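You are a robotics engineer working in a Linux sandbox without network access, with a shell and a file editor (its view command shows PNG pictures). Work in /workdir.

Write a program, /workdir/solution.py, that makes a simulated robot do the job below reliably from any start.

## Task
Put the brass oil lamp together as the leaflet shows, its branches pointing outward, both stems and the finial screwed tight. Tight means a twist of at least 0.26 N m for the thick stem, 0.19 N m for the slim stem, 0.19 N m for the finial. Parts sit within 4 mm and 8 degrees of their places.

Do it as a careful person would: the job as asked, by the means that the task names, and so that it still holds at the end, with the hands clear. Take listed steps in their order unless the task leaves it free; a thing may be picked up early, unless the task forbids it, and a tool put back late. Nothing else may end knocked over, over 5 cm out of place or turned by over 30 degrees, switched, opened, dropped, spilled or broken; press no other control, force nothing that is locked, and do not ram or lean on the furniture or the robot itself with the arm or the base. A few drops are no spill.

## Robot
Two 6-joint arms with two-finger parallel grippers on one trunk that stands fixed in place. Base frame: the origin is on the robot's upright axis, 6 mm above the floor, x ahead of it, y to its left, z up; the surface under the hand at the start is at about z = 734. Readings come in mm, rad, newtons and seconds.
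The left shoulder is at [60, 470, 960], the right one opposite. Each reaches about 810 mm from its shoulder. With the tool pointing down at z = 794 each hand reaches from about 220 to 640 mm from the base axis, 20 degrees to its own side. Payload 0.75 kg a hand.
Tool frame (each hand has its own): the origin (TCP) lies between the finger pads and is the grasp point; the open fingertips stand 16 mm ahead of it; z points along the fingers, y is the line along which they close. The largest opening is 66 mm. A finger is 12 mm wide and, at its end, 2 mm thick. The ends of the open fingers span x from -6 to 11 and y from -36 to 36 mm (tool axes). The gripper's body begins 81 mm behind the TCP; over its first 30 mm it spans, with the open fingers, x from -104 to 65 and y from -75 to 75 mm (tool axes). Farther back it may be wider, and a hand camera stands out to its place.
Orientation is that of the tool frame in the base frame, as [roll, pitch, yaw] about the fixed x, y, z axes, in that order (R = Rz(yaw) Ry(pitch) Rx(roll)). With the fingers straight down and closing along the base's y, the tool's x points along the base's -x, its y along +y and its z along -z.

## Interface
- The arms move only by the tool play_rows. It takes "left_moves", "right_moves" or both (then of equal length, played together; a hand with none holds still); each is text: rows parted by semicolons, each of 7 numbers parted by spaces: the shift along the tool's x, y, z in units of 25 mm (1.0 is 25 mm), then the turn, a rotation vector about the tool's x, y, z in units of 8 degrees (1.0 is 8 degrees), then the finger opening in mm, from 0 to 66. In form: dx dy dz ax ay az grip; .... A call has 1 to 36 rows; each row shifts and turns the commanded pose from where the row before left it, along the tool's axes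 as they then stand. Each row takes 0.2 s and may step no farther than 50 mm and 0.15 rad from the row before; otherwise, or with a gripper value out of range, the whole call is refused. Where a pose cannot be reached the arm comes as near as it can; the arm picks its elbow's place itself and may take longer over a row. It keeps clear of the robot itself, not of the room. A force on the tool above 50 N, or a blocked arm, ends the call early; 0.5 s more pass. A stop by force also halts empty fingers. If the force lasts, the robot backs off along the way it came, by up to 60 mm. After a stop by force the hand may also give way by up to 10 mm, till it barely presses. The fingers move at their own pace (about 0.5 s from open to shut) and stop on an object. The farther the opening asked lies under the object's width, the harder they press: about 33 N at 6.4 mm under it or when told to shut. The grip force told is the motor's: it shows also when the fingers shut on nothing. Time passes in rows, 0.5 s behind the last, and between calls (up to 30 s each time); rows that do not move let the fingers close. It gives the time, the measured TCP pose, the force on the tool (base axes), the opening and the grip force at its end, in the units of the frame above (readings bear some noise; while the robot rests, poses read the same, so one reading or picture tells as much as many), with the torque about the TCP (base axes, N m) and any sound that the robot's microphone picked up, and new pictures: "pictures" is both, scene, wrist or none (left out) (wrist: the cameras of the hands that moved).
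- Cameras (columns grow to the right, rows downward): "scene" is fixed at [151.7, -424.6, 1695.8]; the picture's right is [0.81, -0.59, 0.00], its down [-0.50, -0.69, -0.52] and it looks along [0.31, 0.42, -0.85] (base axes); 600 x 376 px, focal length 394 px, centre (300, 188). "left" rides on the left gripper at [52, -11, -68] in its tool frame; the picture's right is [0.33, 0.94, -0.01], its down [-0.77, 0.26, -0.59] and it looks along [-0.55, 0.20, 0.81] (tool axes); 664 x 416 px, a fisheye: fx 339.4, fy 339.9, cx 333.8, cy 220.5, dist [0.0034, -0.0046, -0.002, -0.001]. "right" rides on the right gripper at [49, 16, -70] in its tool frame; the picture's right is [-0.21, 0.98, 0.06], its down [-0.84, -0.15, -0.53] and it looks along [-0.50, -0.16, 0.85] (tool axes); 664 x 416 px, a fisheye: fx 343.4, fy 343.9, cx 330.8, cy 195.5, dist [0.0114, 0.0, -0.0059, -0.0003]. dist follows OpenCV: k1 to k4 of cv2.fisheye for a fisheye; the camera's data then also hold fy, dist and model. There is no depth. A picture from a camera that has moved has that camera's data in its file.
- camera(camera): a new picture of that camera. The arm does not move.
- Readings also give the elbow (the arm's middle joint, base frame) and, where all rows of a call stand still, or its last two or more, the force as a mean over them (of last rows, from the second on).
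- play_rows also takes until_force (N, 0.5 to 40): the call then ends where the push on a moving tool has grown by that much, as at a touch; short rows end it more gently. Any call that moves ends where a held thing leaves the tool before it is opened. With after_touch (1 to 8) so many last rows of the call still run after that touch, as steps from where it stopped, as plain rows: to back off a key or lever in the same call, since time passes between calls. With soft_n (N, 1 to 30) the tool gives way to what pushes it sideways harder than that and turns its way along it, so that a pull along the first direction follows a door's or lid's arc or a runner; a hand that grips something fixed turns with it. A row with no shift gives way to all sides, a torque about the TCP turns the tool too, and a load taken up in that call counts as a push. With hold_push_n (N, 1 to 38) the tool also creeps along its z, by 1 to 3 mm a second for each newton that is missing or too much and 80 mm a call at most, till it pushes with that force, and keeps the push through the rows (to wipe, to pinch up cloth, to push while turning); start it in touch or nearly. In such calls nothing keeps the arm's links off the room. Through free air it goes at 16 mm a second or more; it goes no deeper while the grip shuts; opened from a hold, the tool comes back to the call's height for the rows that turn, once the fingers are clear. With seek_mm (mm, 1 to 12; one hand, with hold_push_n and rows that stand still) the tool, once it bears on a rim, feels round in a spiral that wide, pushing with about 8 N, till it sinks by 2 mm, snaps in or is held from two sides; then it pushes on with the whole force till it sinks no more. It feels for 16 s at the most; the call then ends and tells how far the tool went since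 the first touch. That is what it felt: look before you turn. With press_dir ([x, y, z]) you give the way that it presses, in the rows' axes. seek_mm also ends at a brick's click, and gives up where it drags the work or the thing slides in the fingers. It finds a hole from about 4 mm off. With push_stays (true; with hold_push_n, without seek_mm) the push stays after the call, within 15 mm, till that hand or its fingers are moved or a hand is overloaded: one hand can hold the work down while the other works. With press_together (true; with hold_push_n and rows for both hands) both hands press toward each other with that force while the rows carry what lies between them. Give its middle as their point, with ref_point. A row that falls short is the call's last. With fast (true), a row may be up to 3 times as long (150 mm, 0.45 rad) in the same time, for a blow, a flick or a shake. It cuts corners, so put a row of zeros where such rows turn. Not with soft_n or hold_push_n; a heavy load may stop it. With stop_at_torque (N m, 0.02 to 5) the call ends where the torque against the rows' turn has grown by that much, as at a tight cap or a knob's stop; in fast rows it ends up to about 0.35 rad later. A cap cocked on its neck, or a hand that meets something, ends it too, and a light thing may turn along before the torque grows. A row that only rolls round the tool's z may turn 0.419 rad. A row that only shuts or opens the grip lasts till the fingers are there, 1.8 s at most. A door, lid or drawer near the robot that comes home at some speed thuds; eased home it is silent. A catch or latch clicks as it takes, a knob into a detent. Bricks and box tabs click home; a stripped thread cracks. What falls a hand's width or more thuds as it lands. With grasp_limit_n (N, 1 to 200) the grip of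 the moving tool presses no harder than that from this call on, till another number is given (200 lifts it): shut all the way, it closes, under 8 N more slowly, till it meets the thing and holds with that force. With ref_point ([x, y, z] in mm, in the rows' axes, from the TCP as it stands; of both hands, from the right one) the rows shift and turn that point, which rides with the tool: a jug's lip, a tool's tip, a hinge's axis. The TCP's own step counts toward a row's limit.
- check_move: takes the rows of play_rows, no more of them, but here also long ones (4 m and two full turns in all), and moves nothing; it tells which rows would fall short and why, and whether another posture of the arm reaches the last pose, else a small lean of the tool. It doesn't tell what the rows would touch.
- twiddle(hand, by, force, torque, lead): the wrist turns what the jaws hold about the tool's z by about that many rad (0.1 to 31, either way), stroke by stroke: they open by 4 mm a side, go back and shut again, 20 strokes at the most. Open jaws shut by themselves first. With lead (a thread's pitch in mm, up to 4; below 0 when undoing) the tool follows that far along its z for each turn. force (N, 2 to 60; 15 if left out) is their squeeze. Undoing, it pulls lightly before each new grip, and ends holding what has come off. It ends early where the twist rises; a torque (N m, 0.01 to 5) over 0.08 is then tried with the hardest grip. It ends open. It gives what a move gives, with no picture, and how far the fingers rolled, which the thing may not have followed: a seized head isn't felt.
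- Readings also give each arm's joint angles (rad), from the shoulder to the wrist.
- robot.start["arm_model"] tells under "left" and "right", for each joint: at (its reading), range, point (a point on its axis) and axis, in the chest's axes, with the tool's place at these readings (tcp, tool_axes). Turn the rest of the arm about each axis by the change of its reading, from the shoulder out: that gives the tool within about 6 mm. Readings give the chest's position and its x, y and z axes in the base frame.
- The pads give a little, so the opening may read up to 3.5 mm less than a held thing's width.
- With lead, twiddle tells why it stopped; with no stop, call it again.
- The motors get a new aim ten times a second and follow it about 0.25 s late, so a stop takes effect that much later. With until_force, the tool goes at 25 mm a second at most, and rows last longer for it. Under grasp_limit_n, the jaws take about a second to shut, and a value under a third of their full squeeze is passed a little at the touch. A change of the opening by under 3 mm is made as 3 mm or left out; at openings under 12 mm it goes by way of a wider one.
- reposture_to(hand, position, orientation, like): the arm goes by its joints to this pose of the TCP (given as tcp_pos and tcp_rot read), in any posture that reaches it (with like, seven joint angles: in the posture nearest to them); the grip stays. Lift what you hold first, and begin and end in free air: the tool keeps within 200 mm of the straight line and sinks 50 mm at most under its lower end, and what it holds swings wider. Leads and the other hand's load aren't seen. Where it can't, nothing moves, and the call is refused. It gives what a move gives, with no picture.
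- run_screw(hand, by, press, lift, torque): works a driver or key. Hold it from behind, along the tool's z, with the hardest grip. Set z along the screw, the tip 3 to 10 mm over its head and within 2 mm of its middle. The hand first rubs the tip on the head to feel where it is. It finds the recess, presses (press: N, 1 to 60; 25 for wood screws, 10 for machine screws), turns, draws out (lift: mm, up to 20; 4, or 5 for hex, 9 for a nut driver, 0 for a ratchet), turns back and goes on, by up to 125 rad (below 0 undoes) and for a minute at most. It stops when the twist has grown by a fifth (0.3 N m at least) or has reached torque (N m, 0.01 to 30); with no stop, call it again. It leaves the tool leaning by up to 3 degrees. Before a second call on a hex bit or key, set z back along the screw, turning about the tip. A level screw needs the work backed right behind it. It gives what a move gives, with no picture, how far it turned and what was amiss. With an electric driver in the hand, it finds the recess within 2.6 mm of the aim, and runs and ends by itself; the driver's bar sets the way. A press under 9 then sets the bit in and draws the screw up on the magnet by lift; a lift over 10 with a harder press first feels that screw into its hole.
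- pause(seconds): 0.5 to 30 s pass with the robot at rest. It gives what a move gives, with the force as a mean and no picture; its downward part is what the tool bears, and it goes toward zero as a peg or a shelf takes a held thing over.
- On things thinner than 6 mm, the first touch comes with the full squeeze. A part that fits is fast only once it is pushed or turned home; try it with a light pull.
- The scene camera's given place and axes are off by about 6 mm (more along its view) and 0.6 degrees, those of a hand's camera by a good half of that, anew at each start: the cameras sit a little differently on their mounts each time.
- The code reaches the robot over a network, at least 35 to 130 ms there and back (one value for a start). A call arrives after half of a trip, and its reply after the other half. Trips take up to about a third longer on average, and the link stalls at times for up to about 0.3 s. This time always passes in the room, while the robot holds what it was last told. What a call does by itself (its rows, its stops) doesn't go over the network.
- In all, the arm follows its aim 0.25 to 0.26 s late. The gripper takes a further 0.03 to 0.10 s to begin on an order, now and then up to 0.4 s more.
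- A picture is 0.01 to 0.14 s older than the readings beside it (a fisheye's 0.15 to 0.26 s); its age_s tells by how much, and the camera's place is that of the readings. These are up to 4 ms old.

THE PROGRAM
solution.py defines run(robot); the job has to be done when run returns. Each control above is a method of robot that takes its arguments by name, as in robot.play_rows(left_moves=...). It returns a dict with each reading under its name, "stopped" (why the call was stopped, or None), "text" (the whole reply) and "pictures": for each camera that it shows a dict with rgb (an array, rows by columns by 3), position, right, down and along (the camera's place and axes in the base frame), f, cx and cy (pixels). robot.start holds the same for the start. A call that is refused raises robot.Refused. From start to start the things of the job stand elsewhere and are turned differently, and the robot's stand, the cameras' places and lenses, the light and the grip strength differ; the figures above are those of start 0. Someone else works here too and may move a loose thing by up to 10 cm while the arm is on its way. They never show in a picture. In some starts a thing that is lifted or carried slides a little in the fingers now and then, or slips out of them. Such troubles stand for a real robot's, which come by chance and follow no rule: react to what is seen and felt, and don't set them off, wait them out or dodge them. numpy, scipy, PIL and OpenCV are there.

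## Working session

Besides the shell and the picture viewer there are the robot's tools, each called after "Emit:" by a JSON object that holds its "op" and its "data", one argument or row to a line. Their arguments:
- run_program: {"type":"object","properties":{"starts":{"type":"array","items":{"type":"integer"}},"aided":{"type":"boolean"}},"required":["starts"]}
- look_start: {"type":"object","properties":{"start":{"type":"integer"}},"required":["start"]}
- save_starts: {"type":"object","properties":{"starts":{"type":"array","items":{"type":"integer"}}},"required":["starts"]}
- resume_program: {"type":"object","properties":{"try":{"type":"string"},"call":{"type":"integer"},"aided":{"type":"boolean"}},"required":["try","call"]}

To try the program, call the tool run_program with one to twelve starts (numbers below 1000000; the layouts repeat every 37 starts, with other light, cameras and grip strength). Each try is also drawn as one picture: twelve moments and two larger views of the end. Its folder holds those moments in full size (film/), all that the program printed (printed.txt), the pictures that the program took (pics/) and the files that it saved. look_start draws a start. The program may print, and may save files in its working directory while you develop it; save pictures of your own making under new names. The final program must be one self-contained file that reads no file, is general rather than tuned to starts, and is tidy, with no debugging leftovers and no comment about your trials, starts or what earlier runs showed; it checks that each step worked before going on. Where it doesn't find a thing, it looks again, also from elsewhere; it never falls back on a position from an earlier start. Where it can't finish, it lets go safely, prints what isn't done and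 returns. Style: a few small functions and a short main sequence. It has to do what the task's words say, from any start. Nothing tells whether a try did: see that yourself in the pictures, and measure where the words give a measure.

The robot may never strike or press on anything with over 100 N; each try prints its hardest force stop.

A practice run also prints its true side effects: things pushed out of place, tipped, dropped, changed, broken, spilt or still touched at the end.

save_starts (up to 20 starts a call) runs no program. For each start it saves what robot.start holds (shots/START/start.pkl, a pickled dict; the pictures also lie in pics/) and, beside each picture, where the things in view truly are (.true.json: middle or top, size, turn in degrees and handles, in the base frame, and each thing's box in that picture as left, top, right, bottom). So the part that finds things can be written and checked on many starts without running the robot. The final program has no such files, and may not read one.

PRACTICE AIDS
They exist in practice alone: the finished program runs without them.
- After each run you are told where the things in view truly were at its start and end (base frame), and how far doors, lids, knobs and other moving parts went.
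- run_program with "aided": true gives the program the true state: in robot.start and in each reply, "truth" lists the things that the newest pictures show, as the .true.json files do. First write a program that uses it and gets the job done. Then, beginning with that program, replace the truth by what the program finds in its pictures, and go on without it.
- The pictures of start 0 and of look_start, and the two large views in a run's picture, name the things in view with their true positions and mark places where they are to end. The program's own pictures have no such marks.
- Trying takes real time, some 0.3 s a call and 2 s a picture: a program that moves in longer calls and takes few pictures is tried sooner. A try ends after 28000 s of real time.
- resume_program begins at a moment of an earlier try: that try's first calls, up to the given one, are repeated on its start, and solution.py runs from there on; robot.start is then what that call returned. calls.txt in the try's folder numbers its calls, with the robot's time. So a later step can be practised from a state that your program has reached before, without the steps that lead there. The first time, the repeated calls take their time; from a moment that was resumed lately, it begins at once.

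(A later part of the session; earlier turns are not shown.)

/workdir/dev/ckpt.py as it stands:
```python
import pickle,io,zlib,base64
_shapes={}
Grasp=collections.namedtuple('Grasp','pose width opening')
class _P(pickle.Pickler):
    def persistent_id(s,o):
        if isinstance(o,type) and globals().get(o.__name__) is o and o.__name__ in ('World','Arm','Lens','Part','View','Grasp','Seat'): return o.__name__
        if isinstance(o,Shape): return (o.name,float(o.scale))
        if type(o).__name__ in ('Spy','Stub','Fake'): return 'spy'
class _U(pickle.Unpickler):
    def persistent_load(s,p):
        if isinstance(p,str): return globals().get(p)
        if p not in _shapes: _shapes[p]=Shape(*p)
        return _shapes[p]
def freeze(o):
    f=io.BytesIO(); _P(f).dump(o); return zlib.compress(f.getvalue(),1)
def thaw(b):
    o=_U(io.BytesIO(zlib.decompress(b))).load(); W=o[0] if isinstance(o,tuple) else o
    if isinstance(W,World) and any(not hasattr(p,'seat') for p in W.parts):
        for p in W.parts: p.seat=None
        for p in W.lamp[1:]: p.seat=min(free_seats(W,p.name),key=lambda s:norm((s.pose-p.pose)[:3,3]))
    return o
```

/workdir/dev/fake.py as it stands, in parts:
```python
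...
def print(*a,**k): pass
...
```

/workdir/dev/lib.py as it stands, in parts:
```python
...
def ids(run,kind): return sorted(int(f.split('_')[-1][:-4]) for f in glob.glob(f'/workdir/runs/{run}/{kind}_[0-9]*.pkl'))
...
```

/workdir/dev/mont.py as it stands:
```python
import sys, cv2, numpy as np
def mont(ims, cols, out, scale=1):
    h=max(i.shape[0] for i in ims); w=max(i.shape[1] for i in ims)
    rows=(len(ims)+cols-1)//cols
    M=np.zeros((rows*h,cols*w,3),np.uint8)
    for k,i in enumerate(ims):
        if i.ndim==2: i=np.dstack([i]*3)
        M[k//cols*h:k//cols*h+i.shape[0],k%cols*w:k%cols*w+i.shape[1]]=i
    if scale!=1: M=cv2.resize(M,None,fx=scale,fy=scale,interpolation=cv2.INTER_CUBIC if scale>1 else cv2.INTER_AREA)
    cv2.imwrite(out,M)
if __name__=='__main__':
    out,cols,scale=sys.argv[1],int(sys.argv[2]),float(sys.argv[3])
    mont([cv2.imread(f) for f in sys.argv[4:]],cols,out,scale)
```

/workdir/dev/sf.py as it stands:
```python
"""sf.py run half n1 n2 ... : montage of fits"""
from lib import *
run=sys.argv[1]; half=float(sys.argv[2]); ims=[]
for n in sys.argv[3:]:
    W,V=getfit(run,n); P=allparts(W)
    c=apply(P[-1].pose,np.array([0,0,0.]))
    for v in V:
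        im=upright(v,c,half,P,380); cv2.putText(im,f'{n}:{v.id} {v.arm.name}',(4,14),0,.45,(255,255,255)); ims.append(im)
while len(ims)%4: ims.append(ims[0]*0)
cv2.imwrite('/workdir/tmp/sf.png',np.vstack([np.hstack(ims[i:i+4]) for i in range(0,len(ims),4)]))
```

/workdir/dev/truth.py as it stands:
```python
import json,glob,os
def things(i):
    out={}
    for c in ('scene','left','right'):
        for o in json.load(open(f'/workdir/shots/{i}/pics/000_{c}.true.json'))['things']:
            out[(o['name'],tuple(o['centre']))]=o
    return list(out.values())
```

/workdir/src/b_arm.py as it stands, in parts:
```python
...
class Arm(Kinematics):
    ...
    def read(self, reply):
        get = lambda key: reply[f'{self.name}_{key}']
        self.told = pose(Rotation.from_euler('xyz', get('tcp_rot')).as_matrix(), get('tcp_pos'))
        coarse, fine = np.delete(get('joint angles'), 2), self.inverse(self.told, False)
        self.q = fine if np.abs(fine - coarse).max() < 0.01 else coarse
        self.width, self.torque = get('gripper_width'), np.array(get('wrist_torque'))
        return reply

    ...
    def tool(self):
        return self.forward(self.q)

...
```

Emit:
{"op": "run_program", "data": {
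  "starts": [20,24,37,38,39,40,41,42,43,46,47,55],
  "aided": true
}}

```text
start 20: the program ran to its end; ended at 2385 s after 1420 calls; force stops 0; side effects: none; picture: runs/034_start20/film.png
truly, at the start (base frame, mm): lamp foot middle [629.0, -132.0, 767.0], turned -145.0 degrees; drip dish middle [686.0, 347.0, 754.0], turned 87.0 degrees; lamp hub middle [474.0, 301.0, 760.0], turned 150.0 degrees; spouted oil dish middle [623.0, 195.0, 758.0], turned 152.0 degrees; lamp branch middle [488.0, -429.0, 766.0], turned 137.0 degrees; oil cup middle [397.0, -387.0, 764.0], turned 61.0 degrees; lamp branch middle [399.0, -466.0, 758.0], turned -120.0 degrees; oil cup middle [462.0, -334.0, 764.0], turned -56.0 degrees; lamp branch middle [498.0, -518.0, 766.0], turned 169.0 degrees; oil cup middle [568.0, -407.0, 764.0], turned -79.0 degrees; lamp branch middle [565.0, -345.0, 755.0], turned 16.0 degrees; oil cup middle [664.0, -540.0, 753.0], turned 2.0 degrees; thick stem middle [510.0, 204.0, 766.0], turned 91.0 degrees; slim stem middle [364.0, 356.0, 761.0], turned -33.0 degrees; finial middle [488.0, 139.0, 759.0], turned 66.0 degrees; branch board middle [529.0, -392.0, 757.0], turned -87.0 degrees
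truly, at the end (base frame, mm): lamp foot middle [414.0, -118.0, 767.0], turned 157.0 degrees; drip dish middle [413.0, -118.0, 780.0], turned -5.0 degrees; lamp hub middle [413.0, -118.0, 854.0], turned -4.0 degrees; spouted oil dish middle [415.0, -116.0, 944.0], turned 158.0 degrees; lamp branch middle [410.0, -175.0, 865.0], turned -94.0 degrees; oil cup middle [419.0, -25.0, 889.0], turned 13.0 degrees; lamp branch middle [417.0, -61.0, 865.0], turned 86.0 degrees; oil cup middle [407.0, -210.0, 889.0], turned 12.0 degrees; lamp branch middle [470.0, -122.0, 865.0], turned -4.0 degrees; oil cup middle [321.0, -112.0, 889.0], turned -11.0 degrees; lamp branch middle [356.0, -115.0, 865.0], turned 176.0 degrees; oil cup middle [506.0, -124.0, 889.0], turned 106.0 degrees; thick stem middle [414.0, -118.0, 832.0], turned -135.0 degrees; slim stem middle [414.0, -118.0, 914.0], turned -31.0 degrees; finial middle [414.0, -118.0, 980.0], turned 92.0 degrees; branch board middle [529.0, -392.0, 757.0], turned -87.0 degrees
166 drip dish: stopped in row 5 (left hand): the held thing left the tool;
945 cup: stopped in row 5 (right hand): the held thing left the tool; the 
END 1420 2385.3 2970

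start 24: the program ran to its end; ended at 6306 s after 3172 calls; force stops 0; side effects: none; picture: runs/034_start24/film.png
truly, at the start (base frame, mm): lamp foot middle [549.0, -119.0, 763.0], turned -14.0 degrees; drip dish middle [565.0, 272.0, 753.0], turned 56.0 degrees; lamp hub middle [454.0, 260.0, 756.0], turned -13.0 degrees; spouted oil dish middle [594.0, 163.0, 753.0], turned -66.0 degrees; lamp branch middle [332.0, -410.0, 751.0], turned 171.0 degrees; oil cup middle [468.0, -566.0, 749.0], turned -25.0 degrees; lamp branch middle [407.0, -440.0, 761.0], turned 35.0 degrees; oil cup middle [515.0, -361.0, 759.0], turned 53.0 degrees; lamp branch middle [357.0, -509.0, 749.0], turned -113.0 degrees; oil cup middle [498.0, -487.0, 759.0], turned 69.0 degrees; lamp branch middle [589.0, -531.0, 743.0], turned -115.0 degrees; oil cup middle [587.0, -381.0, 759.0], turned -88.0 degrees; thick stem middle [657.0, 270.0, 750.0], turned -59.0 degrees; slim stem middle [345.0, 247.0, 757.0], turned 19.0 degrees; finial middle [300.0, 90.0, 744.0], turned -6.0 degrees; stem board middle [487.0, 233.0, 743.0], turned -88.0 degrees
truly, at the end (base frame, mm): lamp foot middle [360.0, -67.0, 763.0], turned -24.0 degrees; drip dish middle [361.0, -67.0, 775.0], turned 57.0 degrees; lamp hub middle [361.0, -67.0, 849.0], turned 6.0 degrees; spouted oil dish middle [358.0, -67.0, 937.0], turned -92.0 degrees; lamp branch middle [355.0, -11.0, 859.0], turned 96.0 degrees; oil cup middle [452.0, -59.0, 883.0], turned 86.0 degrees; lamp branch middle [366.0, -123.0, 859.0], turned -84.0 degrees; oil cup middle [370.0, -159.0, 883.0], turned -4.0 degrees; lamp branch middle [417.0, -62.0, 859.0], turned 6.0 degrees; oil cup middle [269.0, -76.0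, 883.0], turned -115.0 degrees; lamp branch middle [305.0, -73.0, 859.0], turned -174.0 degrees; oil cup middle [351.0, 24.0, 883.0], turned -67.0 degrees; thick stem middle [360.0, -67.0, 826.0], turned -137.0 degrees; slim stem middle [360.0, -67.0, 907.0], turned -120.0 degrees; finial middle [360.0, -67.0, 980.0], turned -120.0 degrees; branch board middle [438.0, -414.0, 752.0], turned -100.0 degrees
1417 finial: the finial does not go onto its seat
1462 finial: the finial has shifted in the hand
1679 finial: no finial is to be seen
1971 finial: no finial is to be seen
2264 finial: no finial is to be seen
2554 finial: no finial is to be seen
2842 finial: no finial is to be seen
3132 finial: no finial is to be seen
END 3172 6305.9 6164

start 37: the program ran to its end; ended at 2696 s after 1577 calls; force stops 0; side effects: none; picture: runs/034_start37/film.png
truly, at the start (base frame, mm): lamp foot middle [482.0, 23.0, 766.0], turned -68.0 degrees; drip dish middle [561.0, 452.0, 757.0], turned 36.0 degrees; lamp hub middle [417.0, 498.0, 759.0], turned -95.0 degrees; spouted oil dish middle [569.0, 333.0, 757.0], turned -70.0 degrees; lamp branch middle [359.0, -287.0, 752.0], turned 5.0 degrees; oil cup middle [357.0, -231.0, 763.0], turned -176.0 degrees; lamp branch middle [484.0, -286.0, 753.0], turned -79.0 degrees; oil cup middle [448.0, -210.0, 763.0], turned 23.0 degrees; lamp branch middle [491.0, -399.0, 752.0], turned -179.0 degrees; oil cup middle [522.0, -144.0, 763.0], turned 25.0 degrees; lamp branch middle [584.0, -301.0, 753.0], turned 83.0 degrees; oil cup middle [587.0, -179.0, 763.0], turned -43.0 degrees; thick stem middle [298.0, 405.0, 765.0], turned 165.0 degrees; slim stem middle [438.0, 349.0, 760.0], turned 37.0 degrees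; finial middle [397.0, 276.0, 758.0], turned -60.0 degrees; stem board middle [439.0, 381.0, 746.0], turned -92.0 degrees
truly, at the end (base frame, mm): lamp foot middle [363.0, 77.0, 766.0], turned -59.0 degrees; drip dish middle [364.0, 77.0, 780.0], turned -169.0 degrees; lamp hub middle [363.0, 77.0, 859.0], turned -104.0 degrees; spouted oil dish middle [361.0, 79.0, 953.0], turned -124.0 degrees; lamp branch middle [305.0, 92.0, 869.0], turned 166.0 degrees; oil cup middle [268.0, 102.0, 895.0], turned -30.0 degrees; lamp branch middle [422.0, 62.0, 869.0], turned -14.0 degrees; oil cup middle [339.0, -18.0, 895.0], turned 135.0 degrees; lamp branch middle [348.0, 18.0, 869.0], turned -104.0 degrees; oil cup middle [459.0, 53.0, 895.0], turned 108.0 degrees; lamp branch middle [378.0, 136.0, 869.0], turned 76.0 degrees; oil cup middle [387.0, 173.0, 895.0], turned 131.0 degrees; thick stem middle [363.0, 77.0, 835.0], turned 14.0 degrees; slim stem middle [363.0, 77.0, 921.0], turned -1.0 degrees; finial middle [363.0, 77.0, 991.0], turned -167.0 degrees; stem board middle [439.0, 381.0, 746.0], turned -92.0 degrees
896 cup: the cup is not where it was
1240 spouted dish: stopped in row 6 (left hand): the held thing left the to
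END 1577 2695.5 3259

start 38: the program ran to its end; ended at 2572 s after 1525 calls; force stops 0; side effects: none; picture: runs/034_start38/film.png
truly, at the start (base frame, mm): lamp foot middle [564.0, -11.0, 777.0], turned 11.0 degrees; drip dish middle [515.0, 240.0, 767.0], turned 100.0 degrees; lamp hub middle [646.0, 365.0, 770.0], turned -82.0 degrees; spouted oil dish middle [347.0, 302.0, 767.0], turned -3.0 degrees; lamp branch middle [619.0, -368.0, 763.0], turned 162.0 degrees; oil cup middle [393.0, -267.0, 774.0], turned 2.0 degrees; lamp branch middle [444.0, -465.0, 776.0], turned 9.0 degrees; oil cup middle [517.0, -249.0, 774.0], turned -108.0 degrees; lamp branch middle [462.0, -411.0, 764.0], turned 164.0 degrees; oil cup middle [531.0, -361.0, 774.0], turned 128.0 degrees; lamp branch middle [381.0, -341.0, 764.0], turned -27.0 degrees; oil cup middle [628.0, -438.0, 774.0], turned 77.0 degrees; thick stem middle [445.0, 341.0, 776.0], turned 14.0 degrees; slim stem middle [386.0, 375.0, 771.0], turned 8.0 degrees; finial middle [334.0, 207.0, 769.0], turned -61.0 degrees; branch board middle [493.0, -339.0, 766.0], turned -99.0 degrees
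truly, at the end (base frame, mm): lamp foot middle [362.0, 57.0, 777.0], turned 9.0 degrees; drip dish middle [361.0, 56.0, 791.0], turned 60.0 degrees; lamp hub middle [363.0, 57.0, 871.0], turned 164.0 degrees; spouted oil dish middle [360.0, 60.0, 967.0], turned -147.0 degrees; lamp branch middle [421.0, 40.0, 882.0], turned -16.0 degrees; oil cup middle [267.0, 86.0, 908.0], turned 168.0 degrees; lamp branch middle [345.0, -1.0, 882.0], turned -106.0 degrees; oil cup middle [459.0, 29.0, 908.0], turned -125.0 degrees; lamp branch middle [304.0, 75.0, 882.0], turned 164.0 degrees; oil cup middle [335.0, -38.0, 908.0], turned 163.0 degrees; lamp branch middle [380.0, 116.0, 882.0], turned 74.0 degrees; oil cup middle [391.0, 154.0, 908.0], turned -11.0 degrees; thick stem middle [362.0, 57.0, 846.0], turned -163.0 degrees; slim stem middle [362.0, 57.0, 934.0], turned -142.0 degrees; finial middle [362.0, 57.0, 1005.0], turned 85.0 degrees; branch board middle [492.0, -339.0, 766.0], turned -99.0 degrees
435 slim stem: the fingers missed the slim stem
END 1525 2572.3 3227

start 39: the program ran to its end; ended at 2605 s after 1493 calls; force stops 0; side effects: none; picture: runs/034_start39/film.png
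truly, at the start (base frame, mm): lamp foot middle [521.0, -46.0, 769.0], turned 152.0 degrees; drip dish middle [549.0, 447.0, 759.0], turned 134.0 degrees; lamp hub middle [438.0, 269.0, 762.0], turned 48.0 degrees; spouted oil dish middle [548.0, 231.0, 760.0], turned -27.0 degrees; lamp branch middle [314.0, -329.0, 757.0], turned 39.0 degrees; oil cup middle [333.0, -256.0, 766.0], turned -174.0 degrees; lamp branch middle [344.0, -447.0, 752.0], turned 99.0 degrees; oil cup middle [416.0, -277.0, 766.0], turned -10.0 degrees; lamp branch middle [427.0, -447.0, 755.0], turned -65.0 degrees; oil cup middle [492.0, -242.0, 766.0], turned -47.0 degrees; lamp branch middle [577.0, -432.0, 752.0], turned -144.0 degrees; oil cup middle [545.0, -354.0, 766.0], turned -121.0 degrees; thick stem middle [403.0, 424.0, 768.0], turned -67.0 degrees; slim stem middle [693.0, 223.0, 752.0], turned -28.0 degrees; finial middle [348.0, 255.0, 761.0], turned -172.0 degrees; branch board middle [445.0, -329.0, 759.0], turned -107.0 degrees
truly, at the end (base frame, mm): lamp foot middle [379.0, 84.0, 769.0], turned 123.0 degrees; drip dish middle [379.0, 84.0, 781.0], turned 154.0 degrees; lamp hub middle [379.0, 83.0, 854.0], turned 51.0 degrees; spouted oil dish middle [376.0, 84.0, 942.0], turned -96.0 degrees; lamp branch middle [423.0, 49.0, 864.0], turned -39.0 degrees; oil cup middle [435.0, 155.0, 888.0], turned 144.0 degrees; lamp branch middle [344.0, 40.0, 864.0], turned -129.0 degrees; oil cup middle [322.0, 12.0, 888.0], turned -123.0 degrees; lamp branch middle [413.0, 127.0, 864.0], turned 51.0 degrees; oil cup middle [307.0, 140.0, 888.0], turned -63.0 degrees; lamp branch middle [335.0, 118.0, 864.0], turned 141.0 degrees; oil cup middle [451.0, 27.0, 888.0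], turned -43.0 degrees; thick stem middle [379.0, 84.0, 832.0], turned 87.0 degrees; slim stem middle [379.0, 84.0, 912.0], turned -84.0 degrees; finial middle [379.0, 84.0, 977.0], turned -179.0 degrees; branch board middle [444.0, -331.0, 759.0], turned -107.0 degrees
1113 cup: out of reach
END 1493 2604.5 3169

start 40: the program ran to its end; ended at 2614 s after 1490 calls; force stops 0; side effects: none; picture: runs/034_start40/film.png
truly, at the start (base frame, mm): lamp foot middle [446.0, 85.0, 776.0], turned 133.0 degrees; drip dish middle [633.0, 390.0, 766.0], turned -57.0 degrees; lamp hub middle [549.0, 444.0, 768.0], turned -61.0 degrees; spouted oil dish middle [564.0, 248.0, 766.0], turned -1.0 degrees; lamp branch middle [306.0, -385.0, 774.0], turned -45.0 degrees; oil cup middle [327.0, -214.0, 772.0], turned -76.0 degrees; lamp branch middle [437.0, -396.0, 761.0], turned 77.0 degrees; oil cup middle [513.0, -272.0, 772.0], turned 174.0 degrees; lamp branch middle [566.0, -399.0, 762.0], turned -142.0 degrees; oil cup middle [479.0, -454.0, 760.0], turned -17.0 degrees; lamp branch middle [368.0, -358.0, 763.0], turned -87.0 degrees; oil cup middle [480.0, -183.0, 772.0], turned -42.0 degrees; thick stem middle [373.0, 416.0, 775.0], turned -13.0 degrees; slim stem middle [366.0, 326.0, 769.0], turned -54.0 degrees; finial middle [460.0, 248.0, 767.0], turned -29.0 degrees; branch board middle [443.0, -274.0, 765.0], turned -94.0 degrees
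truly, at the end (base frame, mm): lamp foot middle [357.0, 68.0, 776.0], turned 128.0 degrees; drip dish middle [357.0, 69.0, 789.0], turned -146.0 degrees; lamp hub middle [357.0, 69.0, 868.0], turned -4.0 degrees; spouted oil dish middle [357.0, 71.0, 963.0], turned 171.0 degrees; lamp branch middle [352.0, 8.0, 879.0], turned -94.0 degrees; oil cup middle [455.0, 62.0, 905.0], turned -126.0 degrees; lamp branch middle [417.0, 64.0, 879.0], turned -4.0 degrees; oil cup middle [349.0, -30.0, 905.0], turned 37.0 degrees; lamp branch middle [297.0, 73.0, 879.0], turned 176.0 degrees; oil cup middle [364.0, 167.0, 905.0], turned 81.0 degrees; lamp branch middle [362.0, 129.0, 879.0], turned 86.0 degrees; oil cup middle [258.0, 76.0, 905.0], turned -16.0 degrees; thick stem middle [357.0, 68.0, 844.0], turned 111.0 degrees; slim stem middle [357.0, 68.0, 931.0], turned 89.0 degrees; finial middle [357.0, 68.0, 1001.0], turned 60.0 degrees; stem board middle [510.0, 354.0, 755.0], turned -99.0 degrees
END 1490 2614.3 3244

start 41: the program ran to its end; ended at 2518 s after 1511 calls; force stops 0; side effects: none; picture: runs/034_start41/film.png
truly, at the start (base frame, mm): lamp foot middle [464.0, 30.0, 769.0], turned 153.0 degrees; drip dish middle [593.0, -185.0, 759.0], turned 114.0 degrees; lamp hub middle [475.0, -345.0, 761.0], turned -112.0 degrees; spouted oil dish middle [610.0, -319.0, 759.0], turned -149.0 degrees; lamp branch middle [697.0, 291.0, 756.0], turned -51.0 degrees; oil cup middle [430.0, 394.0, 765.0], turned 115.0 degrees; lamp branch middle [436.0, 297.0, 754.0], turned -141.0 degrees; oil cup middle [554.0, 327.0, 765.0], turned 158.0 degrees; lamp branch middle [480.0, 240.0, 756.0], turned 92.0 degrees; oil cup middle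 [533.0, -459.0, 754.0], turned 56.0 degrees; lamp branch middle [637.0, 352.0, 756.0], turned -84.0 degrees; oil cup middle [699.0, 368.0, 765.0], turned -79.0 degrees; thick stem middle [396.0, -255.0, 768.0], turned -20.0 degrees; slim stem middle [504.0, 430.0, 763.0], turned -24.0 degrees; finial middle [392.0, -374.0, 777.0], turned 67.0 degrees; stem board middle [483.0, -287.0, 748.0], turned -85.0 degrees
truly, at the end (base frame, mm): lamp foot middle [401.0, -100.0, 769.0], turned 160.0 degrees; drip dish middle [402.0, -101.0, 782.0], turned -173.0 degrees; lamp hub middle [401.0, -101.0, 859.0], turned -93.0 degrees; spouted oil dish middle [399.0, -101.0, 952.0], turned -102.0 degrees; lamp branch middle [342.0, -98.0, 870.0], turned 177.0 degrees; oil cup middle [407.0, -5.0, 895.0], turned 19.0 degrees; lamp branch middle [460.0, -105.0, 870.0], turned -3.0 degrees; oil cup middle [305.0, -97.0, 895.0], turned 140.0 degrees; lamp branch middle [398.0, -161.0, 870.0], turned -93.0 degrees; oil cup middle [396.0, -198.0, 895.0], turned 56.0 degrees; lamp branch middle [404.0, -42.0, 870.0], turned 87.0 degrees; oil cup middle [498.0, -107.0, 895.0], turned -126.0 degrees; thick stem middle [401.0, -100.0, 836.0], turned -53.0 degrees; slim stem middle [401.0, -100.0, 921.0], turned 109.0 degrees; finial middle [401.0, -100.0, 989.0], turned 28.0 degrees; stem board middle [482.0, -297.0, 748.0], turned -83.0 degrees
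113 foot: stopped in row 15 (right hand): the held thing left the tool; th
150 foot: the foot is not where it was
1034 cup: stopped in row 4 (left hand): the held thing left the tool; the c
END 1511 2518.1 3204

start 42: the program did not end by itself; ended at 1941 s after 1121 calls; force stops 0; side effects: lamp cup3 is still touched; picture: runs/034_start42/film.png
truly, at the start (base frame, mm): lamp foot middle [514.0, -37.0, 770.0], turned 32.0 degrees; drip dish middle [407.0, -420.0, 760.0], turned 43.0 degrees; lamp hub middle [630.0, -386.0, 763.0], turned -93.0 degrees; spouted oil dish middle [421.0, -269.0, 760.0], turned 168.0 degrees; lamp branch middle [668.0, -394.0, 765.0], turned -136.0 degrees; oil cup middle [566.0, 355.0, 767.0], turned 167.0 degrees; lamp branch middle [450.0, 374.0, 769.0], turned -135.0 degrees; oil cup middle [475.0, 312.0, 767.0], turned 21.0 degrees; lamp branch middle [412.0, 444.0, 755.0], turned 94.0 degrees; oil cup middle [371.0, 240.0, 767.0], turned 86.0 degrees; lamp branch middle [601.0, -411.0, 769.0], turned 110.0 degrees; oil cup middle [290.0, 329.0, 767.0], turned -99.0 degrees; thick stem middle [333.0, 275.0, 769.0], turned 87.0 degrees; slim stem middle [522.0, -351.0, 764.0], turned -81.0 degrees; finial middle [343.0, 141.0, 750.0], turned 101.0 degrees; branch board middle [433.0, 332.0, 759.0], turned 101.0 degrees
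truly, at the end (base frame, mm): lamp foot middle [376.0, -79.0, 770.0], turned 12.0 degrees; drip dish middle [375.0, -79.0, 784.0], turned -22.0 degrees; lamp hub middle [375.0, -79.0, 863.0], turned 4.0 degrees; spouted oil dish middle [421.0, -269.0, 760.0], turned 168.0 degrees; lamp branch middle [315.0, -84.0, 874.0], turned -176.0 degrees; oil cup middle [474.0, -71.0, 900.0], turned 64.0 degrees; lamp branch middle [371.0, -19.0, 874.0], turned 94.0 degrees; oil cup middle [368.0, 20.0, 900.0], turned 150.0 degrees; lamp branch middle [436.0, -75.0, 874.0], turned 4.0 degrees; oil cup middle [276.0, -87.0, 900.0], turned -78.0 degrees; lamp branch middle [380.0, -140.0, 874.0], turned -86.0 degrees; oil cup middle [294.0, 328.0, 809.0], turned -100.0 degrees; thick stem middle [376.0, -79.0, 839.0], turned 8.0 degrees; slim stem middle [376.0, -79.0, 927.0], turned -141.0 degrees; finial middle [343.0, 141.0, 750.0], turned 101.0 degrees; branch board middle [436.0, 329.0, 759.0], turned 101.0 degrees
753 branch: stopped in row 6 (right hand): the held thing left the tool; t
974 cup: the cup is not where it was

start 43: the program ran to its end; ended at 2899 s after 1621 calls; force stops 0; side effects: none; picture: runs/034_start43/film.png
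truly, at the start (base frame, mm): lamp foot middle [522.0, -104.0, 773.0], turned 140.0 degrees; drip dish middle [711.0, 338.0, 758.0], turned -92.0 degrees; lamp hub middle [717.0, 221.0, 754.0], turned 166.0 degrees; spouted oil dish middle [588.0, 211.0, 763.0], turned -112.0 degrees; lamp branch middle [463.0, -432.0, 780.0], turned 171.0 degrees; oil cup middle [384.0, -316.0, 769.0], turned 125.0 degrees; lamp branch middle [413.0, -478.0, 759.0], turned -5.0 degrees; oil cup middle [587.0, -411.0, 769.0], turned 2.0 degrees; lamp branch middle [669.0, -501.0, 753.0], turned -106.0 degrees; oil cup middle [504.0, -285.0, 769.0], turned 72.0 degrees; lamp branch middle [675.0, -414.0, 757.0], turned 127.0 degrees; oil cup middle [535.0, -377.0, 769.0], turned 154.0 degrees; thick stem middle [494.0, 383.0, 772.0], turned 119.0 degrees; slim stem middle [443.0, 265.0, 767.0], turned 85.0 degrees; finial middle [484.0, 200.0, 765.0], turned -170.0 degrees; branch board middle [524.0, -345.0, 762.0], turned -95.0 degrees
truly, at the end (base frame, mm): lamp foot middle [433.0, 109.0, 773.0], turned 77.0 degrees; drip dish middle [435.0, 109.0, 785.0], turned 141.0 degrees; lamp hub middle [433.0, 110.0, 861.0], turned -177.0 degrees; spouted oil dish middle [432.0, 111.0, 951.0], turned -145.0 degrees; lamp branch middle [431.0, 167.0, 871.0], turned 93.0 degrees; oil cup middle [527.0, 114.0, 896.0], turned -76.0 degrees; lamp branch middle [437.0, 52.0, 871.0], turned -87.0 degrees; oil cup middle [428.0, 204.0, 896.0], turned -164.0 degrees; lamp branch middle [491.0, 112.0, 871.0], turned 3.0 degrees; oil cup middle [438.0, 16.0, 896.0], turned 3.0 degrees; lamp branch middle [376.0, 107.0, 871.0], turned -177.0 degrees; oil cup middle [339.0, 105.0, 896.0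], turned -80.0 degrees; thick stem middle [433.0, 109.0, 838.0], turned 30.0 degrees; slim stem middle [433.0, 109.0, 921.0], turned 41.0 degrees; finial middle [433.0, 109.0, 988.0], turned -96.0 degrees; branch board middle [523.0, -345.0, 762.0], turned -95.0 degrees
112 foot: stopped in row 17 (left hand): the held thing left the tool; the
121 foot: the foot is not where it was
730 branch: the branch is not where it was
END 1621 2898.6 3589

start 46: the program ran to its end; ended at 2527 s after 1499 calls; force stops 0; side effects: none; picture: runs/034_start46/film.png
truly, at the start (base frame, mm): lamp foot middle [623.0, -134.0, 777.0], turned -43.0 degrees; drip dish middle [702.0, 240.0, 766.0], turned -97.0 degrees; lamp hub middle [500.0, 134.0, 770.0], turned -27.0 degrees; spouted oil dish middle [630.0, 78.0, 767.0], turned 28.0 degrees; lamp branch middle [467.0, -408.0, 764.0], turned -168.0 degrees; oil cup middle [386.0, -556.0, 773.0], turned 24.0 degrees; lamp branch middle [492.0, -495.0, 786.0], turned 96.0 degrees; oil cup middle [538.0, -481.0, 773.0], turned -78.0 degrees; lamp branch middle [524.0, -573.0, 772.0], turned 73.0 degrees; oil cup middle [386.0, -457.0, 773.0], turned -68.0 degrees; lamp branch middle [655.0, -500.0, 764.0], turned 86.0 degrees; oil cup middle [619.0, -405.0, 773.0], turned 148.0 degrees; thick stem middle [496.0, 238.0, 776.0], turned -137.0 degrees; slim stem middle [414.0, 294.0, 771.0], turned 174.0 degrees; finial middle [539.0, 74.0, 769.0], turned 116.0 degrees; branch board middle [521.0, -428.0, 766.0], turned -84.0 degrees
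truly, at the end (base frame, mm): lamp foot middle [396.0, -116.0, 777.0], turned -63.0 degrees; drip dish middle [397.0, -115.0, 789.0], turned 178.0 degrees; lamp hub middle [397.0, -116.0, 865.0], turned -13.0 degrees; spouted oil dish middle [396.0, -119.0, 957.0], turned -2.0 degrees; lamp branch middle [410.0, -60.0, 876.0], turned 77.0 degrees; oil cup middle [304.0, -95.0, 901.0], turned -11.0 degrees; lamp branch middle [384.0, -173.0, 876.0], turned -103.0 degrees; oil cup middle [376.0, -209.0, 901.0], turned -122.0 degrees; lamp branch middle [340.0, -103.0, 876.0], turned 167.0 degrees; oil cup middle [489.0, -137.0, 901.0], turned 103.0 degrees; lamp branch middle [454.0, -129.0, 876.0], turned -13.0 degrees; oil cup middle [418.0, -24.0, 901.0], turned -119.0 degrees; thick stem middle [396.0, -116.0, 842.0], turned -154.0 degrees; slim stem middle [396.0, -116.0, 926.0], turned -89.0 degrees; finial middle [396.0, -116.0, 993.0], turned -137.0 degrees; branch board middle [520.0, -428.0, 766.0], turned -85.0 degrees
407 hub: stopped in row 4 (left hand): the held thing left the tool; the c
END 1499 2526.7 3077

start 47: the program ran to its end; ended at 2692 s after 1559 calls; force stops 0; side effects: none; picture: runs/034_start47/film.png
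truly, at the start (base frame, mm): lamp foot middle [497.0, 76.0, 771.0], turned 170.0 degrees; drip dish middle [605.0, 468.0, 762.0], turned -15.0 degrees; lamp hub middle [476.0, 467.0, 764.0], turned 164.0 degrees; spouted oil dish middle [461.0, 372.0, 762.0], turned 154.0 degrees; lamp branch middle [362.0, -394.0, 766.0], turned 61.0 degrees; oil cup middle [607.0, -185.0, 768.0], turned -144.0 degrees; lamp branch middle [401.0, -328.0, 759.0], turned 125.0 degrees; oil cup middle [437.0, -242.0, 768.0], turned -132.0 degrees; lamp branch middle [562.0, -410.0, 758.0], turned -167.0 degrees; oil cup middle [541.0, -165.0, 768.0], turned 30.0 degrees; lamp branch middle [604.0, -311.0, 780.0], turned 104.0 degrees; oil cup middle [548.0, -240.0, 768.0], turned 80.0 degrees; thick stem middle [350.0, 314.0, 770.0], turned 120.0 degrees; slim stem middle [616.0, 296.0, 758.0], turned 80.0 degrees; finial middle [452.0, 268.0, 763.0], turned -107.0 degrees; branch board middle [491.0, -277.0, 761.0], turned -76.0 degrees
truly, at the end (base frame, mm): lamp foot middle [369.0, 84.0, 771.0], turned -157.0 degrees; drip dish middle [369.0, 84.0, 783.0], turned 71.0 degrees; lamp hub middle [369.0, 85.0, 856.0], turned -7.0 degrees; spouted oil dish middle [371.0, 84.0, 943.0], turned 74.0 degrees; lamp branch middle [362.0, 30.0, 866.0], turned -97.0 degrees; oil cup middle [380.0, 174.0, 890.0], turned 173.0 degrees; lamp branch middle [314.0, 92.0, 866.0], turned 173.0 degrees; oil cup middle [358.0, -5.0, 890.0], turned 74.0 degrees; lamp branch middle [376.0, 140.0, 866.0], turned 83.0 degrees; oil cup middle [458.0, 73.0, 890.0], turned 138.0 degrees; lamp branch middle [424.0, 78.0, 866.0], turned -7.0 degrees; oil cup middle [279.0, 97.0, 890.0], turned 105.0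 degrees; thick stem middle [369.0, 84.0, 834.0], turned 55.0 degrees; slim stem middle [369.0, 84.0, 914.0], turned 34.0 degrees; finial middle [369.0, 84.0, 978.0], turned -10.0 degrees; stem board middle [469.0, 374.0, 752.0], turned -99.0 degrees
784 branch: the fingers missed the branch
END 1559 2691.9 3237

start 55: the program ran to its end; ended at 2770 s after 1549 calls; force stops 0; side effects: none; picture: runs/034_start55/film.png
truly, at the start (base frame, mm): lamp foot middle [438.0, -121.0, 771.0], turned 54.0 degrees; drip dish middle [542.0, 259.0, 761.0], turned 3.0 degrees; lamp hub middle [406.0, 147.0, 764.0], turned 31.0 degrees; spouted oil dish middle [558.0, 45.0, 761.0], turned 7.0 degrees; lamp branch middle [344.0, -469.0, 758.0], turned -68.0 degrees; oil cup middle [317.0, -388.0, 768.0], turned -30.0 degrees; lamp branch middle [313.0, -434.0, 770.0], turned 177.0 degrees; oil cup middle [396.0, -404.0, 768.0], turned -120.0 degrees; lamp branch middle [416.0, -611.0, 755.0], turned 89.0 degrees; oil cup middle [451.0, -437.0, 768.0], turned -163.0 degrees; lamp branch middle [583.0, -539.0, 754.0], turned -104.0 degrees; oil cup middle [504.0, -468.0, 768.0], turned 54.0 degrees; thick stem middle [627.0, 138.0, 770.0], turned 42.0 degrees; slim stem middle [420.0, 288.0, 765.0], turned -3.0 degrees; finial middle [356.0, 58.0, 763.0], turned 19.0 degrees; stem board middle [488.0, 154.0, 751.0], turned -102.0 degrees
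truly, at the end (base frame, mm): lamp foot middle [348.0, -94.0, 771.0], turned 30.0 degrees; drip dish middle [347.0, -93.0, 784.0], turned -13.0 degrees; lamp hub middle [348.0, -94.0, 861.0], turned 9.0 degrees; spouted oil dish middle [347.0, -97.0, 954.0], turned -29.0 degrees; lamp branch middle [338.0, -36.0, 872.0], turned 99.0 degrees; oil cup middle [443.0, -79.0, 897.0], turned -168.0 degrees; lamp branch middle [358.0, -152.0, 872.0], turned -81.0 degrees; oil cup middle [332.0, 1.0, 897.0], turned -153.0 degrees; lamp branch middle [290.0, -104.0, 872.0], turned -171.0 degrees; oil cup middle [253.0, -110.0, 897.0], turned 160.0 degrees; lamp branch middle [406.0, -85.0, 872.0], turned 9.0 degrees; oil cup middle [364.0, -189.0, 897.0], turned 45.0 degrees; thick stem middle [348.0, -94.0, 838.0], turned -100.0 degrees; slim stem middle [348.0, -94.0, 923.0], turned 17.0 degrees; finial middle [348.0, -94.0, 991.0], turned 103.0 degrees; branch board middle [423.0, -468.0, 760.0], turned -92.0 degrees
727 branch: stopped in row 7 (right hand): the held thing left the tool; t
1292 finial: the finial has shifted in the hand
END 1549 2769.5 3388
```

```bash
cd /workdir; tail -8 runs/034_start42/log.txt | cut -c1-200; cat runs/034_start42/printed.txt | tail -5; tail -3 runs/034_start42/calls.txt; ls runs/034_start42 | grep -v '^[vfct]_'; ls -la --time-style=full-iso runs/034_start42 | sort -k7 | tail -4; echo; grep -v creep runs/034_start24/log.txt | awk '/== .* finial/{f=1} f' | head -60 | cut -c1-190
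```

```text
1087   sunk [ 0.51  0.93 -0.69] lean 49
1091   in hand [ 0.36 -0.02  0.71 -0.01 -0.01  0.01] off [-0.21 -0.07 -0.11  0.01 -0.  ] like 0.81 0.91 lamp [375.6  -82.84 737.06]
1101   inspect cup [-0.1  -0.43  0.33 -0.01 -0.01  0.  ] 0.84 lamp [375.15 -82.4  737.29]
== 1101 cup t=1894 real=2113
1108   confirm <cup [294.5 326.  765.1] tilt 0.0> 0.9 0.92
1111   confirm <cup [294.9 325.9 765.3] tilt 0.0> 0.94 0.92
1119    creep -0.3,-0.1,3.3 -1.2,0.3,-0.1
1120   seize left <cup [294.9 325.9 765.3] tilt 0.0> width 44.6 45.4 tool z [ 0.  0. -1.] at [ 2.  0. 33.]
753 branch: stopped in row 6 (right hand): the held thing left the tool; t
974 cup: the cup is not where it was
1119 1938.0 s play_rows
1120 1939.2 s play_rows
1121 1941.0 s play_rows
calls.txt
film
film.png
log.txt
pics
printed.txt
solution.py
-rw-r--r--  1 agent agent  561251 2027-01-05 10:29:52.198593604 +0000 v_1111.pkl
-rw-r--r--  1 agent agent   12736 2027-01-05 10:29:59.262593902 +0000 log.txt
drwxr-xr-x  2 agent agent    4096 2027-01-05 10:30:55.402596270 +0000 film
drwxr-xr-x  4 agent agent   12288 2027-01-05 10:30:55.494596274 +0000 .

== 1283 finial t=2222 real=2512
1290   confirm <finial [302.7  86.7 743.9] tilt 100.6> 0.98 0.96
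1293   confirm <finial [303.   86.6 743.6] tilt 100.1> 0.99 0.95
1302   seize left <finial [303.   86.6 743.6] tilt 100.1> width 24.1 24.3 tool z [-0.32 -0.71 -0.63] at [-7.  0. 16.]
1314   in hand [-4.19  0.35  0.49 -0.02 -0.01 -0.03] off [-3.46 -1.54 24.58 -0.03  0.01] like 0.88 0.58 lamp [362.25 -69.47 731.44]
1323   sunk [ 0.37 -1.92  8.  ] lean 50
1327   in hand [ 1.95 -0.25 -1.76 -0.   -0.01 -0.  ] off [ 1.74  1.37 10.19 -0.01 -0.02] like 0.72 0.00 lamp [361.05 -69.06 732.02]
1331   pulled 5.6
1343   in hand [-1.44  0.89  2.07 -0.01 -0.03 -0.  ] off [ 0.3  -0.82 28.45 -0.01  0.04] like 0.78 0.88 lamp [361.98 -67.62 730.83]
1352   sunk [-0.93 -1.66  8.67] lean 53
1356   in hand [ 1.84 -0.3  -1.2  -0.    0.01 -0.  ] off [ 1.57 -0.4   9.71  0.02  0.01] like 0.89 0.88 lamp [362.08 -69.49 731.95]
1360   pulled 11.7
1371   in hand [-1.47 -0.57  2.08  0.01 -0.    0.01] off [-0.35  1.45 29.46  0.   -0.01] like 0.56 0.94 lamp [362.2  -68.46 731.16]
1380   sunk [-0.82 -1.15  8.1 ] lean 52
1384   in hand [ 0.85  0.21 -1.28 -0.01 -0.02 -0.02] off [ 2.5  -0.77  8.96 -0.01 -0.01] like 0.71 0.87 lamp [362.18 -69.28 731.79]
1388   pulled 6.6
1399   in hand [-0.74 -0.36  1.14  0.01 -0.    0.02] off [ 2.25  1.95 29.26  0.    0.02] like 0.54 0.94 lamp [362.78 -68.01 731.02]
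1407   sunk [-0.28  0.07  8.42] lean 53
1411   in hand [ 1.4  -0.04 -1.1  -0.01  0.03 -0.02] off [-0.04 -2.99  9.87  0.   -0.02] like 0.89 0.88 lamp [362.64 -68.71 731.55]
1415   pulled 12.0
finial: the finial does not go onto its seat; trying again
   at 1417 ['mount', 'insert']
== 1417 finial t=2401 real=2774
1423   in hand [ 0.5 -0.2 -0.3 -0.  -0.  -0. ]
1429   set down [ 0.82 -0.08  1.02]
1438   confirm <finial [422.2 120.1 770.1] tilt 0.0> 0.97 0.94
1441   confirm <finial [422.  120.6 770.3] tilt 0.0> 0.96 0.93
1450   seize left <finial [422.  120.6 770.3] tilt 0.0> width 24.4 24.3 tool z [-0.3  -0.57 -0.77] at [ 3.  5. 17.]
1462   in hand [-1.27 -3.37  6.83  0.02 -0.01  0.01] off [ 1.6  -5.1  33.94 -0.03 -0.02] like -0.38 0.77 lamp [362.83 -69.62 731.4 ]
finial: the finial has shifted in the hand; trying again
   at 1462 ['mount', 'insert', 'aim']
== 1462 finial t=2486 real=2890
1485    finial        [-1.12  0.  ] <finial [289.2  93.4 741.8] tilt 98.7> 6204
1485    finial        [-1.2 -1.2] <finial [308.4  87.2 735.6] tilt 88.3> 6204
1506    finial        [-0. -0.] <finial [219.6 -34.9 776.9] tilt 99.2> 4052
1506    finial        [-0. -0.] <finial [238.1 -25.4 777.1] tilt 73.2> 4052
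1526    finial        [ 0. -0.] <finial [ 234.4 -121.2  790. ] tilt 94.2> 890
1526    finial        [-0. -0.] <finial [ 247.2 -132.   772.4] tilt 150.9> 890
1546    finial        [-0. -0.] <finial [342.3  50.7 826.2] tilt 52.7> 30
1565    finial        [0. 0.] <finial [ 511.4 -561.8  833.8] tilt 102.8> 129
1565    finial        [0. 0.] <finial [ 511.2 -581.3  838.7] tilt 68.7> 129
1602    finial        [-1.2 -0. ] <finial [435.  -53.  774.6] tilt 116.5> 469
1602    finial        [-1.2 -1.2] <finial [420.1 -31.8 792.1] tilt 153.5> 469
1621    finial        [-1.2 -1.2] <finial [420.5 -82.  741.9] tilt 103.3> 571
1621    finial        [-1.2 -1.2] <finial [ 411.6 -102.5  741.9] tilt 93.7> 571
1640    finial        [-0.  0.] <finial [431.9  61.2 777.6] tilt 121.4> 684
1640    finial        [-0. -0.] <finial [437.   70.3 780.9] tilt 93.2> 684
1660    finial        [-0.01  0.29] <finial [ 629.1 -630.4  741.6] tilt 97.4> 846
1660    finial        [0.2  0.22] <finial [ 605.4 -624.7  760.5] tilt 39.8> 846
finial: no finial is to be seen; trying again
   at 1679 ['mount', 'fetch', 'search']
== 1679 finial t=2976 real=3297
1698    finial        [-1.2 -1.2] <finial [ 331.3 -120.9  775.3] tilt 112.4> 184
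1698    finial        [-1.2 -1.2] <finial [ 321.9 -116.8  761.3] tilt 178.8> 184
1716    finial        [-0.22 -0.02] <finial [ 714.3 -737.6  744.7] tilt 99.4> 872
1716    finial        [0.   0.36] <finial [ 731.4 -732.2  747.3] tilt 124.9> 872
1735    finial        [-0.  -1.2] <finial [407.  -28.2 744. ] tilt 84.5> 1707
1735    finial        [ 0. -0.] <finial [416.9 -33.6 771.3] tilt 122.7> 1707
1754    finial        [-0.08 -0.05] <finial [786.6 -15.9 746.6] tilt 104.7> 1168
1754    finial        [ 0.02 -0.03] <finial [786.4   4.6 740.8] tilt 92.2> 1168
```

```bash
cd /workdir/dev && python3 - <<'E'
from lib import *
for n in ids('034_start24','v'):
    if 1303<n<1490:
        W,v,tr=thaw(open(f'/workdir/runs/034_start24/v_{n}.pkl','rb').read())
        print(n,v['arm'].name,[a.width for a in W.arms],W.arms[0].tool[:3,3],[(o['name'][:8],o['centre'],o['yaw'],o['tilt']) for o in tr or [] if 'slim' in o['name'] or 'finial' in o['name']])
print(W.scale)
E
python3 sf.py 034_start24 45 1314 1327 1399 1411 1462; sed -n '1450,1468p' ../runs/034_start24/calls.txt | tr '\n' ';'
```

```text
1308 right [24.1, 66.1] [364.65 -59.6  989.08] [('slim ste', [360.0, -66.0, 907.0], -120.0, 0), ('finial', [360.0, -65.0, 997.0], 115.0, 1)]
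1312 right [24.1, 66.1] [364.65 -59.6  989.08] [('slim ste', [360.0, -66.0, 907.0], -120.0, 0), ('finial', [360.0, -65.0, 997.0], 115.0, 1)]
1314 left [24.1, 66.1] [364.64 -59.61 988.98] [('slim ste', [360.0, -66.0, 907.0], -120.0, 0), ('finial', [360.0, -65.0, 997.0], 115.0, 1)]
1325 right [24.1, 66.1] [364.97 -65.   972.36] [('slim ste', [360.0, -66.0, 907.0], -120.0, 0), ('finial', [360.0, -70.0, 981.0], 116.0, 1)]
1327 left [24.1, 66.1] [364.98 -64.9  972.36] [('slim ste', [360.0, -66.0, 907.0], -120.0, 0), ('finial', [360.0, -70.0, 981.0], 116.0, 1)]
1337 right [24.1, 66.1] [364.83 -62.89 992.41] [('slim ste', [360.0, -66.0, 907.0], -120.0, 0), ('finial', [360.0, -69.0, 1001.0], 115.0, 2)]
1341 right [24.1, 66.1] [364.83 -62.89 992.41] [('slim ste', [360.0, -66.0, 907.0], -120.0, 0), ('finial', [359.0, -69.0, 1001.0], 115.0, 2)]
1343 left [24.1, 66.1] [364.73 -62.87 992.31] [('slim ste', [360.0, -66.0, 907.0], -120.0, 0), ('finial', [359.0, -69.0, 1001.0], 115.0, 2)]
1354 right [24.1, 66.1] [364.56 -63.56 972.25] [('slim ste', [360.0, -66.0, 907.0], -120.0, 0), ('finial', [359.0, -69.0, 981.0], 115.0, 2)]
1356 left [24.1, 66.1] [364.66 -63.66 972.25] [('slim ste', [360.0, -66.0, 907.0], -120.0, 0), ('finial', [359.0, -69.0, 981.0], 115.0, 2)]
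1366 right [24.1, 66.1] [366.85 -61.2  993.48] [('slim ste', [360.0, -66.0, 907.0], -120.0, 0), ('finial', [362.0, -67.0, 1002.0], 116.0, 2)]
1369 right [24.1, 66.1] [366.85 -61.2  993.48] [('slim ste', [360.0, -66.0, 907.0], -120.0, 0), ('finial', [362.0, -67.0, 1002.0], 116.0, 2)]
1371 left [24.1, 66.1] [366.85 -61.2  993.48] [('slim ste', [360.0, -66.0, 907.0], -120.0, 0), ('finial', [362.0, -67.0, 1002.0], 116.0, 2)]
1382 right [24.1, 66.1] [363.89 -64.44 972.21] [('slim ste', [360.0, -66.0, 907.0], -120.0, 0), ('finial', [359.0, -70.0, 981.0], 116.0, 2)]
1384 left [24.1, 66.1] [363.89 -64.34 972.21] [('slim ste', [360.0, -66.0, 907.0], -120.0, 0), ('finial', [359.0, -70.0, 981.0], 116.0, 2)]
1394 right [24.1, 66.1] [365.49 -63.84 993.19] [('slim ste', [360.0, -66.0, 907.0], -120.0, 0), ('finial', [361.0, -70.0, 1002.0], 116.0, 1)]
1397 right [24.1, 66.1] [365.49 -63.84 993.19] [('slim ste', [360.0, -66.0, 907.0], -120.0, 0), ('finial', [361.0, -70.0, 1002.0], 116.0, 1)]
1399 left [24.1, 66.1] [365.39 -63.94 993.19] [('slim ste', [360.0, -66.0, 907.0], -120.0, 0), ('finial', [361.0, -70.0, 1002.0], 116.0, 1)]
1409 right [24.1, 66.1] [362.08 -60.28 972.23] [('slim ste', [360.0, -66.0, 907.0], -120.0, 0), ('finial', [357.0, -66.0, 981.0], 116.0, 0)]
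1411 left [24.1, 66.1] [362.08 -60.28 972.23] [('slim ste', [360.0, -66.0, 907.0], -120.0, 0), ('finial', [357.0, -66.0, 981.0], 116.0, 0)]
1423 left [24.1, 66.1] [412.85 118.66 794.56] [('slim ste', [360.0, -66.0, 907.0], -120.0, 0), ('finial', [419.0, 123.0, 804.0], -135.0, 1)]
1435 left [66.1, 66.1] [361.94 106.84 827.95] [('slim ste', [360.0, -66.0, 907.0], -120.0, 0), ('finial', [419.0, 125.0, 771.0], -135.0, 0)]
1438 left [66.1, 66.1] [427.44 161.54 835.97] [('slim ste', [360.0, -66.0, 907.0], -120.0, 0), ('finial', [419.0, 125.0, 771.0], -135.0, 0)]
1441 left [66.1, 66.1] [441.84 158.06 808.37] [('slim ste', [360.0, -66.0, 907.0], -120.0, 0), ('finial', [419.0, 125.0, 771.0], -135.0, 0)]
1456 right [12.0, 66.1] [ 363.24  -63.92 1001.23] [('slim ste', [360.0, -67.0, 907.0], -120.0, 0), ('finial', [361.0, -67.0, 980.0], -120.0, 0)]
1460 right [12.0, 66.1] [ 363.24  -63.92 1001.23] [('slim ste', [360.0, -67.0, 907.0], -120.0, 0), ('finial', [361.0, -67.0, 980.0], -120.0, 0)]
1462 left [12.0, 66.1] [ 363.26  -63.91 1001.13] [('slim ste', [360.0, -67.0, 907.0], -120.0, 0), ('finial', [361.0, -67.0, 980.0], -120.0, 0)]
1470 right [66.1, 66.1] [ 429.32  468.72 1020.4 ] [('slim ste', [360.0, -67.0, 907.0], -120.0, 0), ('finial', [360.0, -67.0, 980.0], -120.0, 0)]
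1473 right [66.1, 66.1] [ 429.32  468.72 1020.4 ] [('slim ste', [360.0, -67.0, 907.0], -120.0, 0), ('finial', [360.0, -67.0, 980.0], -120.0, 0)]
1476 right [66.1, 66.1] [ 429.32  468.72 1020.4 ] [('slim ste', [360.0, -67.0, 907.0], -120.0, 0), ('finial', [360.0, -67.0, 980.0], -120.0, 0)]
1479 right [66.1, 66.1] [ 429.32  468.72 1020.4 ] [('slim ste', [360.0, -67.0, 907.0], -120.0, 0), ('finial', [360.0, -67.0, 980.0], -120.0, 0)]
1482 right [66.1, 66.1] [ 429.32  468.72 1020.4 ] [('slim ste', [360.0, -67.0, 907.0], -120.0, 0), ('finial', [360.0, -67.0, 980.0], -120.0, 0)]
1485 right [66.1, 66.1] [ 429.32  468.72 1020.4 ] [('slim ste', [360.0, -67.0, 907.0], -120.0, 0), ('finial', [360.0, -67.0, 980.0], -120.0, 0)]
1489 left [66.1, 66.1] [423.57  61.69 874.55] [('slim ste', [360.0, -67.0, 907.0], -120.0, 0), ('finial', [360.0, -67.0, 980.0], -120.0, 0)]
0.9797339018908673
1450 2461.3 s play_rows;1451 2463.0 s play_rows;1452 2466.7 s play_rows;1453 2468.4 s play_rows;1454 2473.3 s play_rows;1455 2474.4 s pause;1456 2474.6 s camera;1457 2482.6 s play_rows;1458 2483.4 s play_rows;1459 2484.6 s pause;1460 2484.9 s camera;1461 2486.1 s pause;1462 2486.2 s camera;1463 2487.6 s play_rows;1464 2488.8 s play_rows;1465 2490.1 s play_rows;1466 2494.5 s play_rows;1467 2500.2 s play_rows;1468 2505.3 s play_rows;
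```

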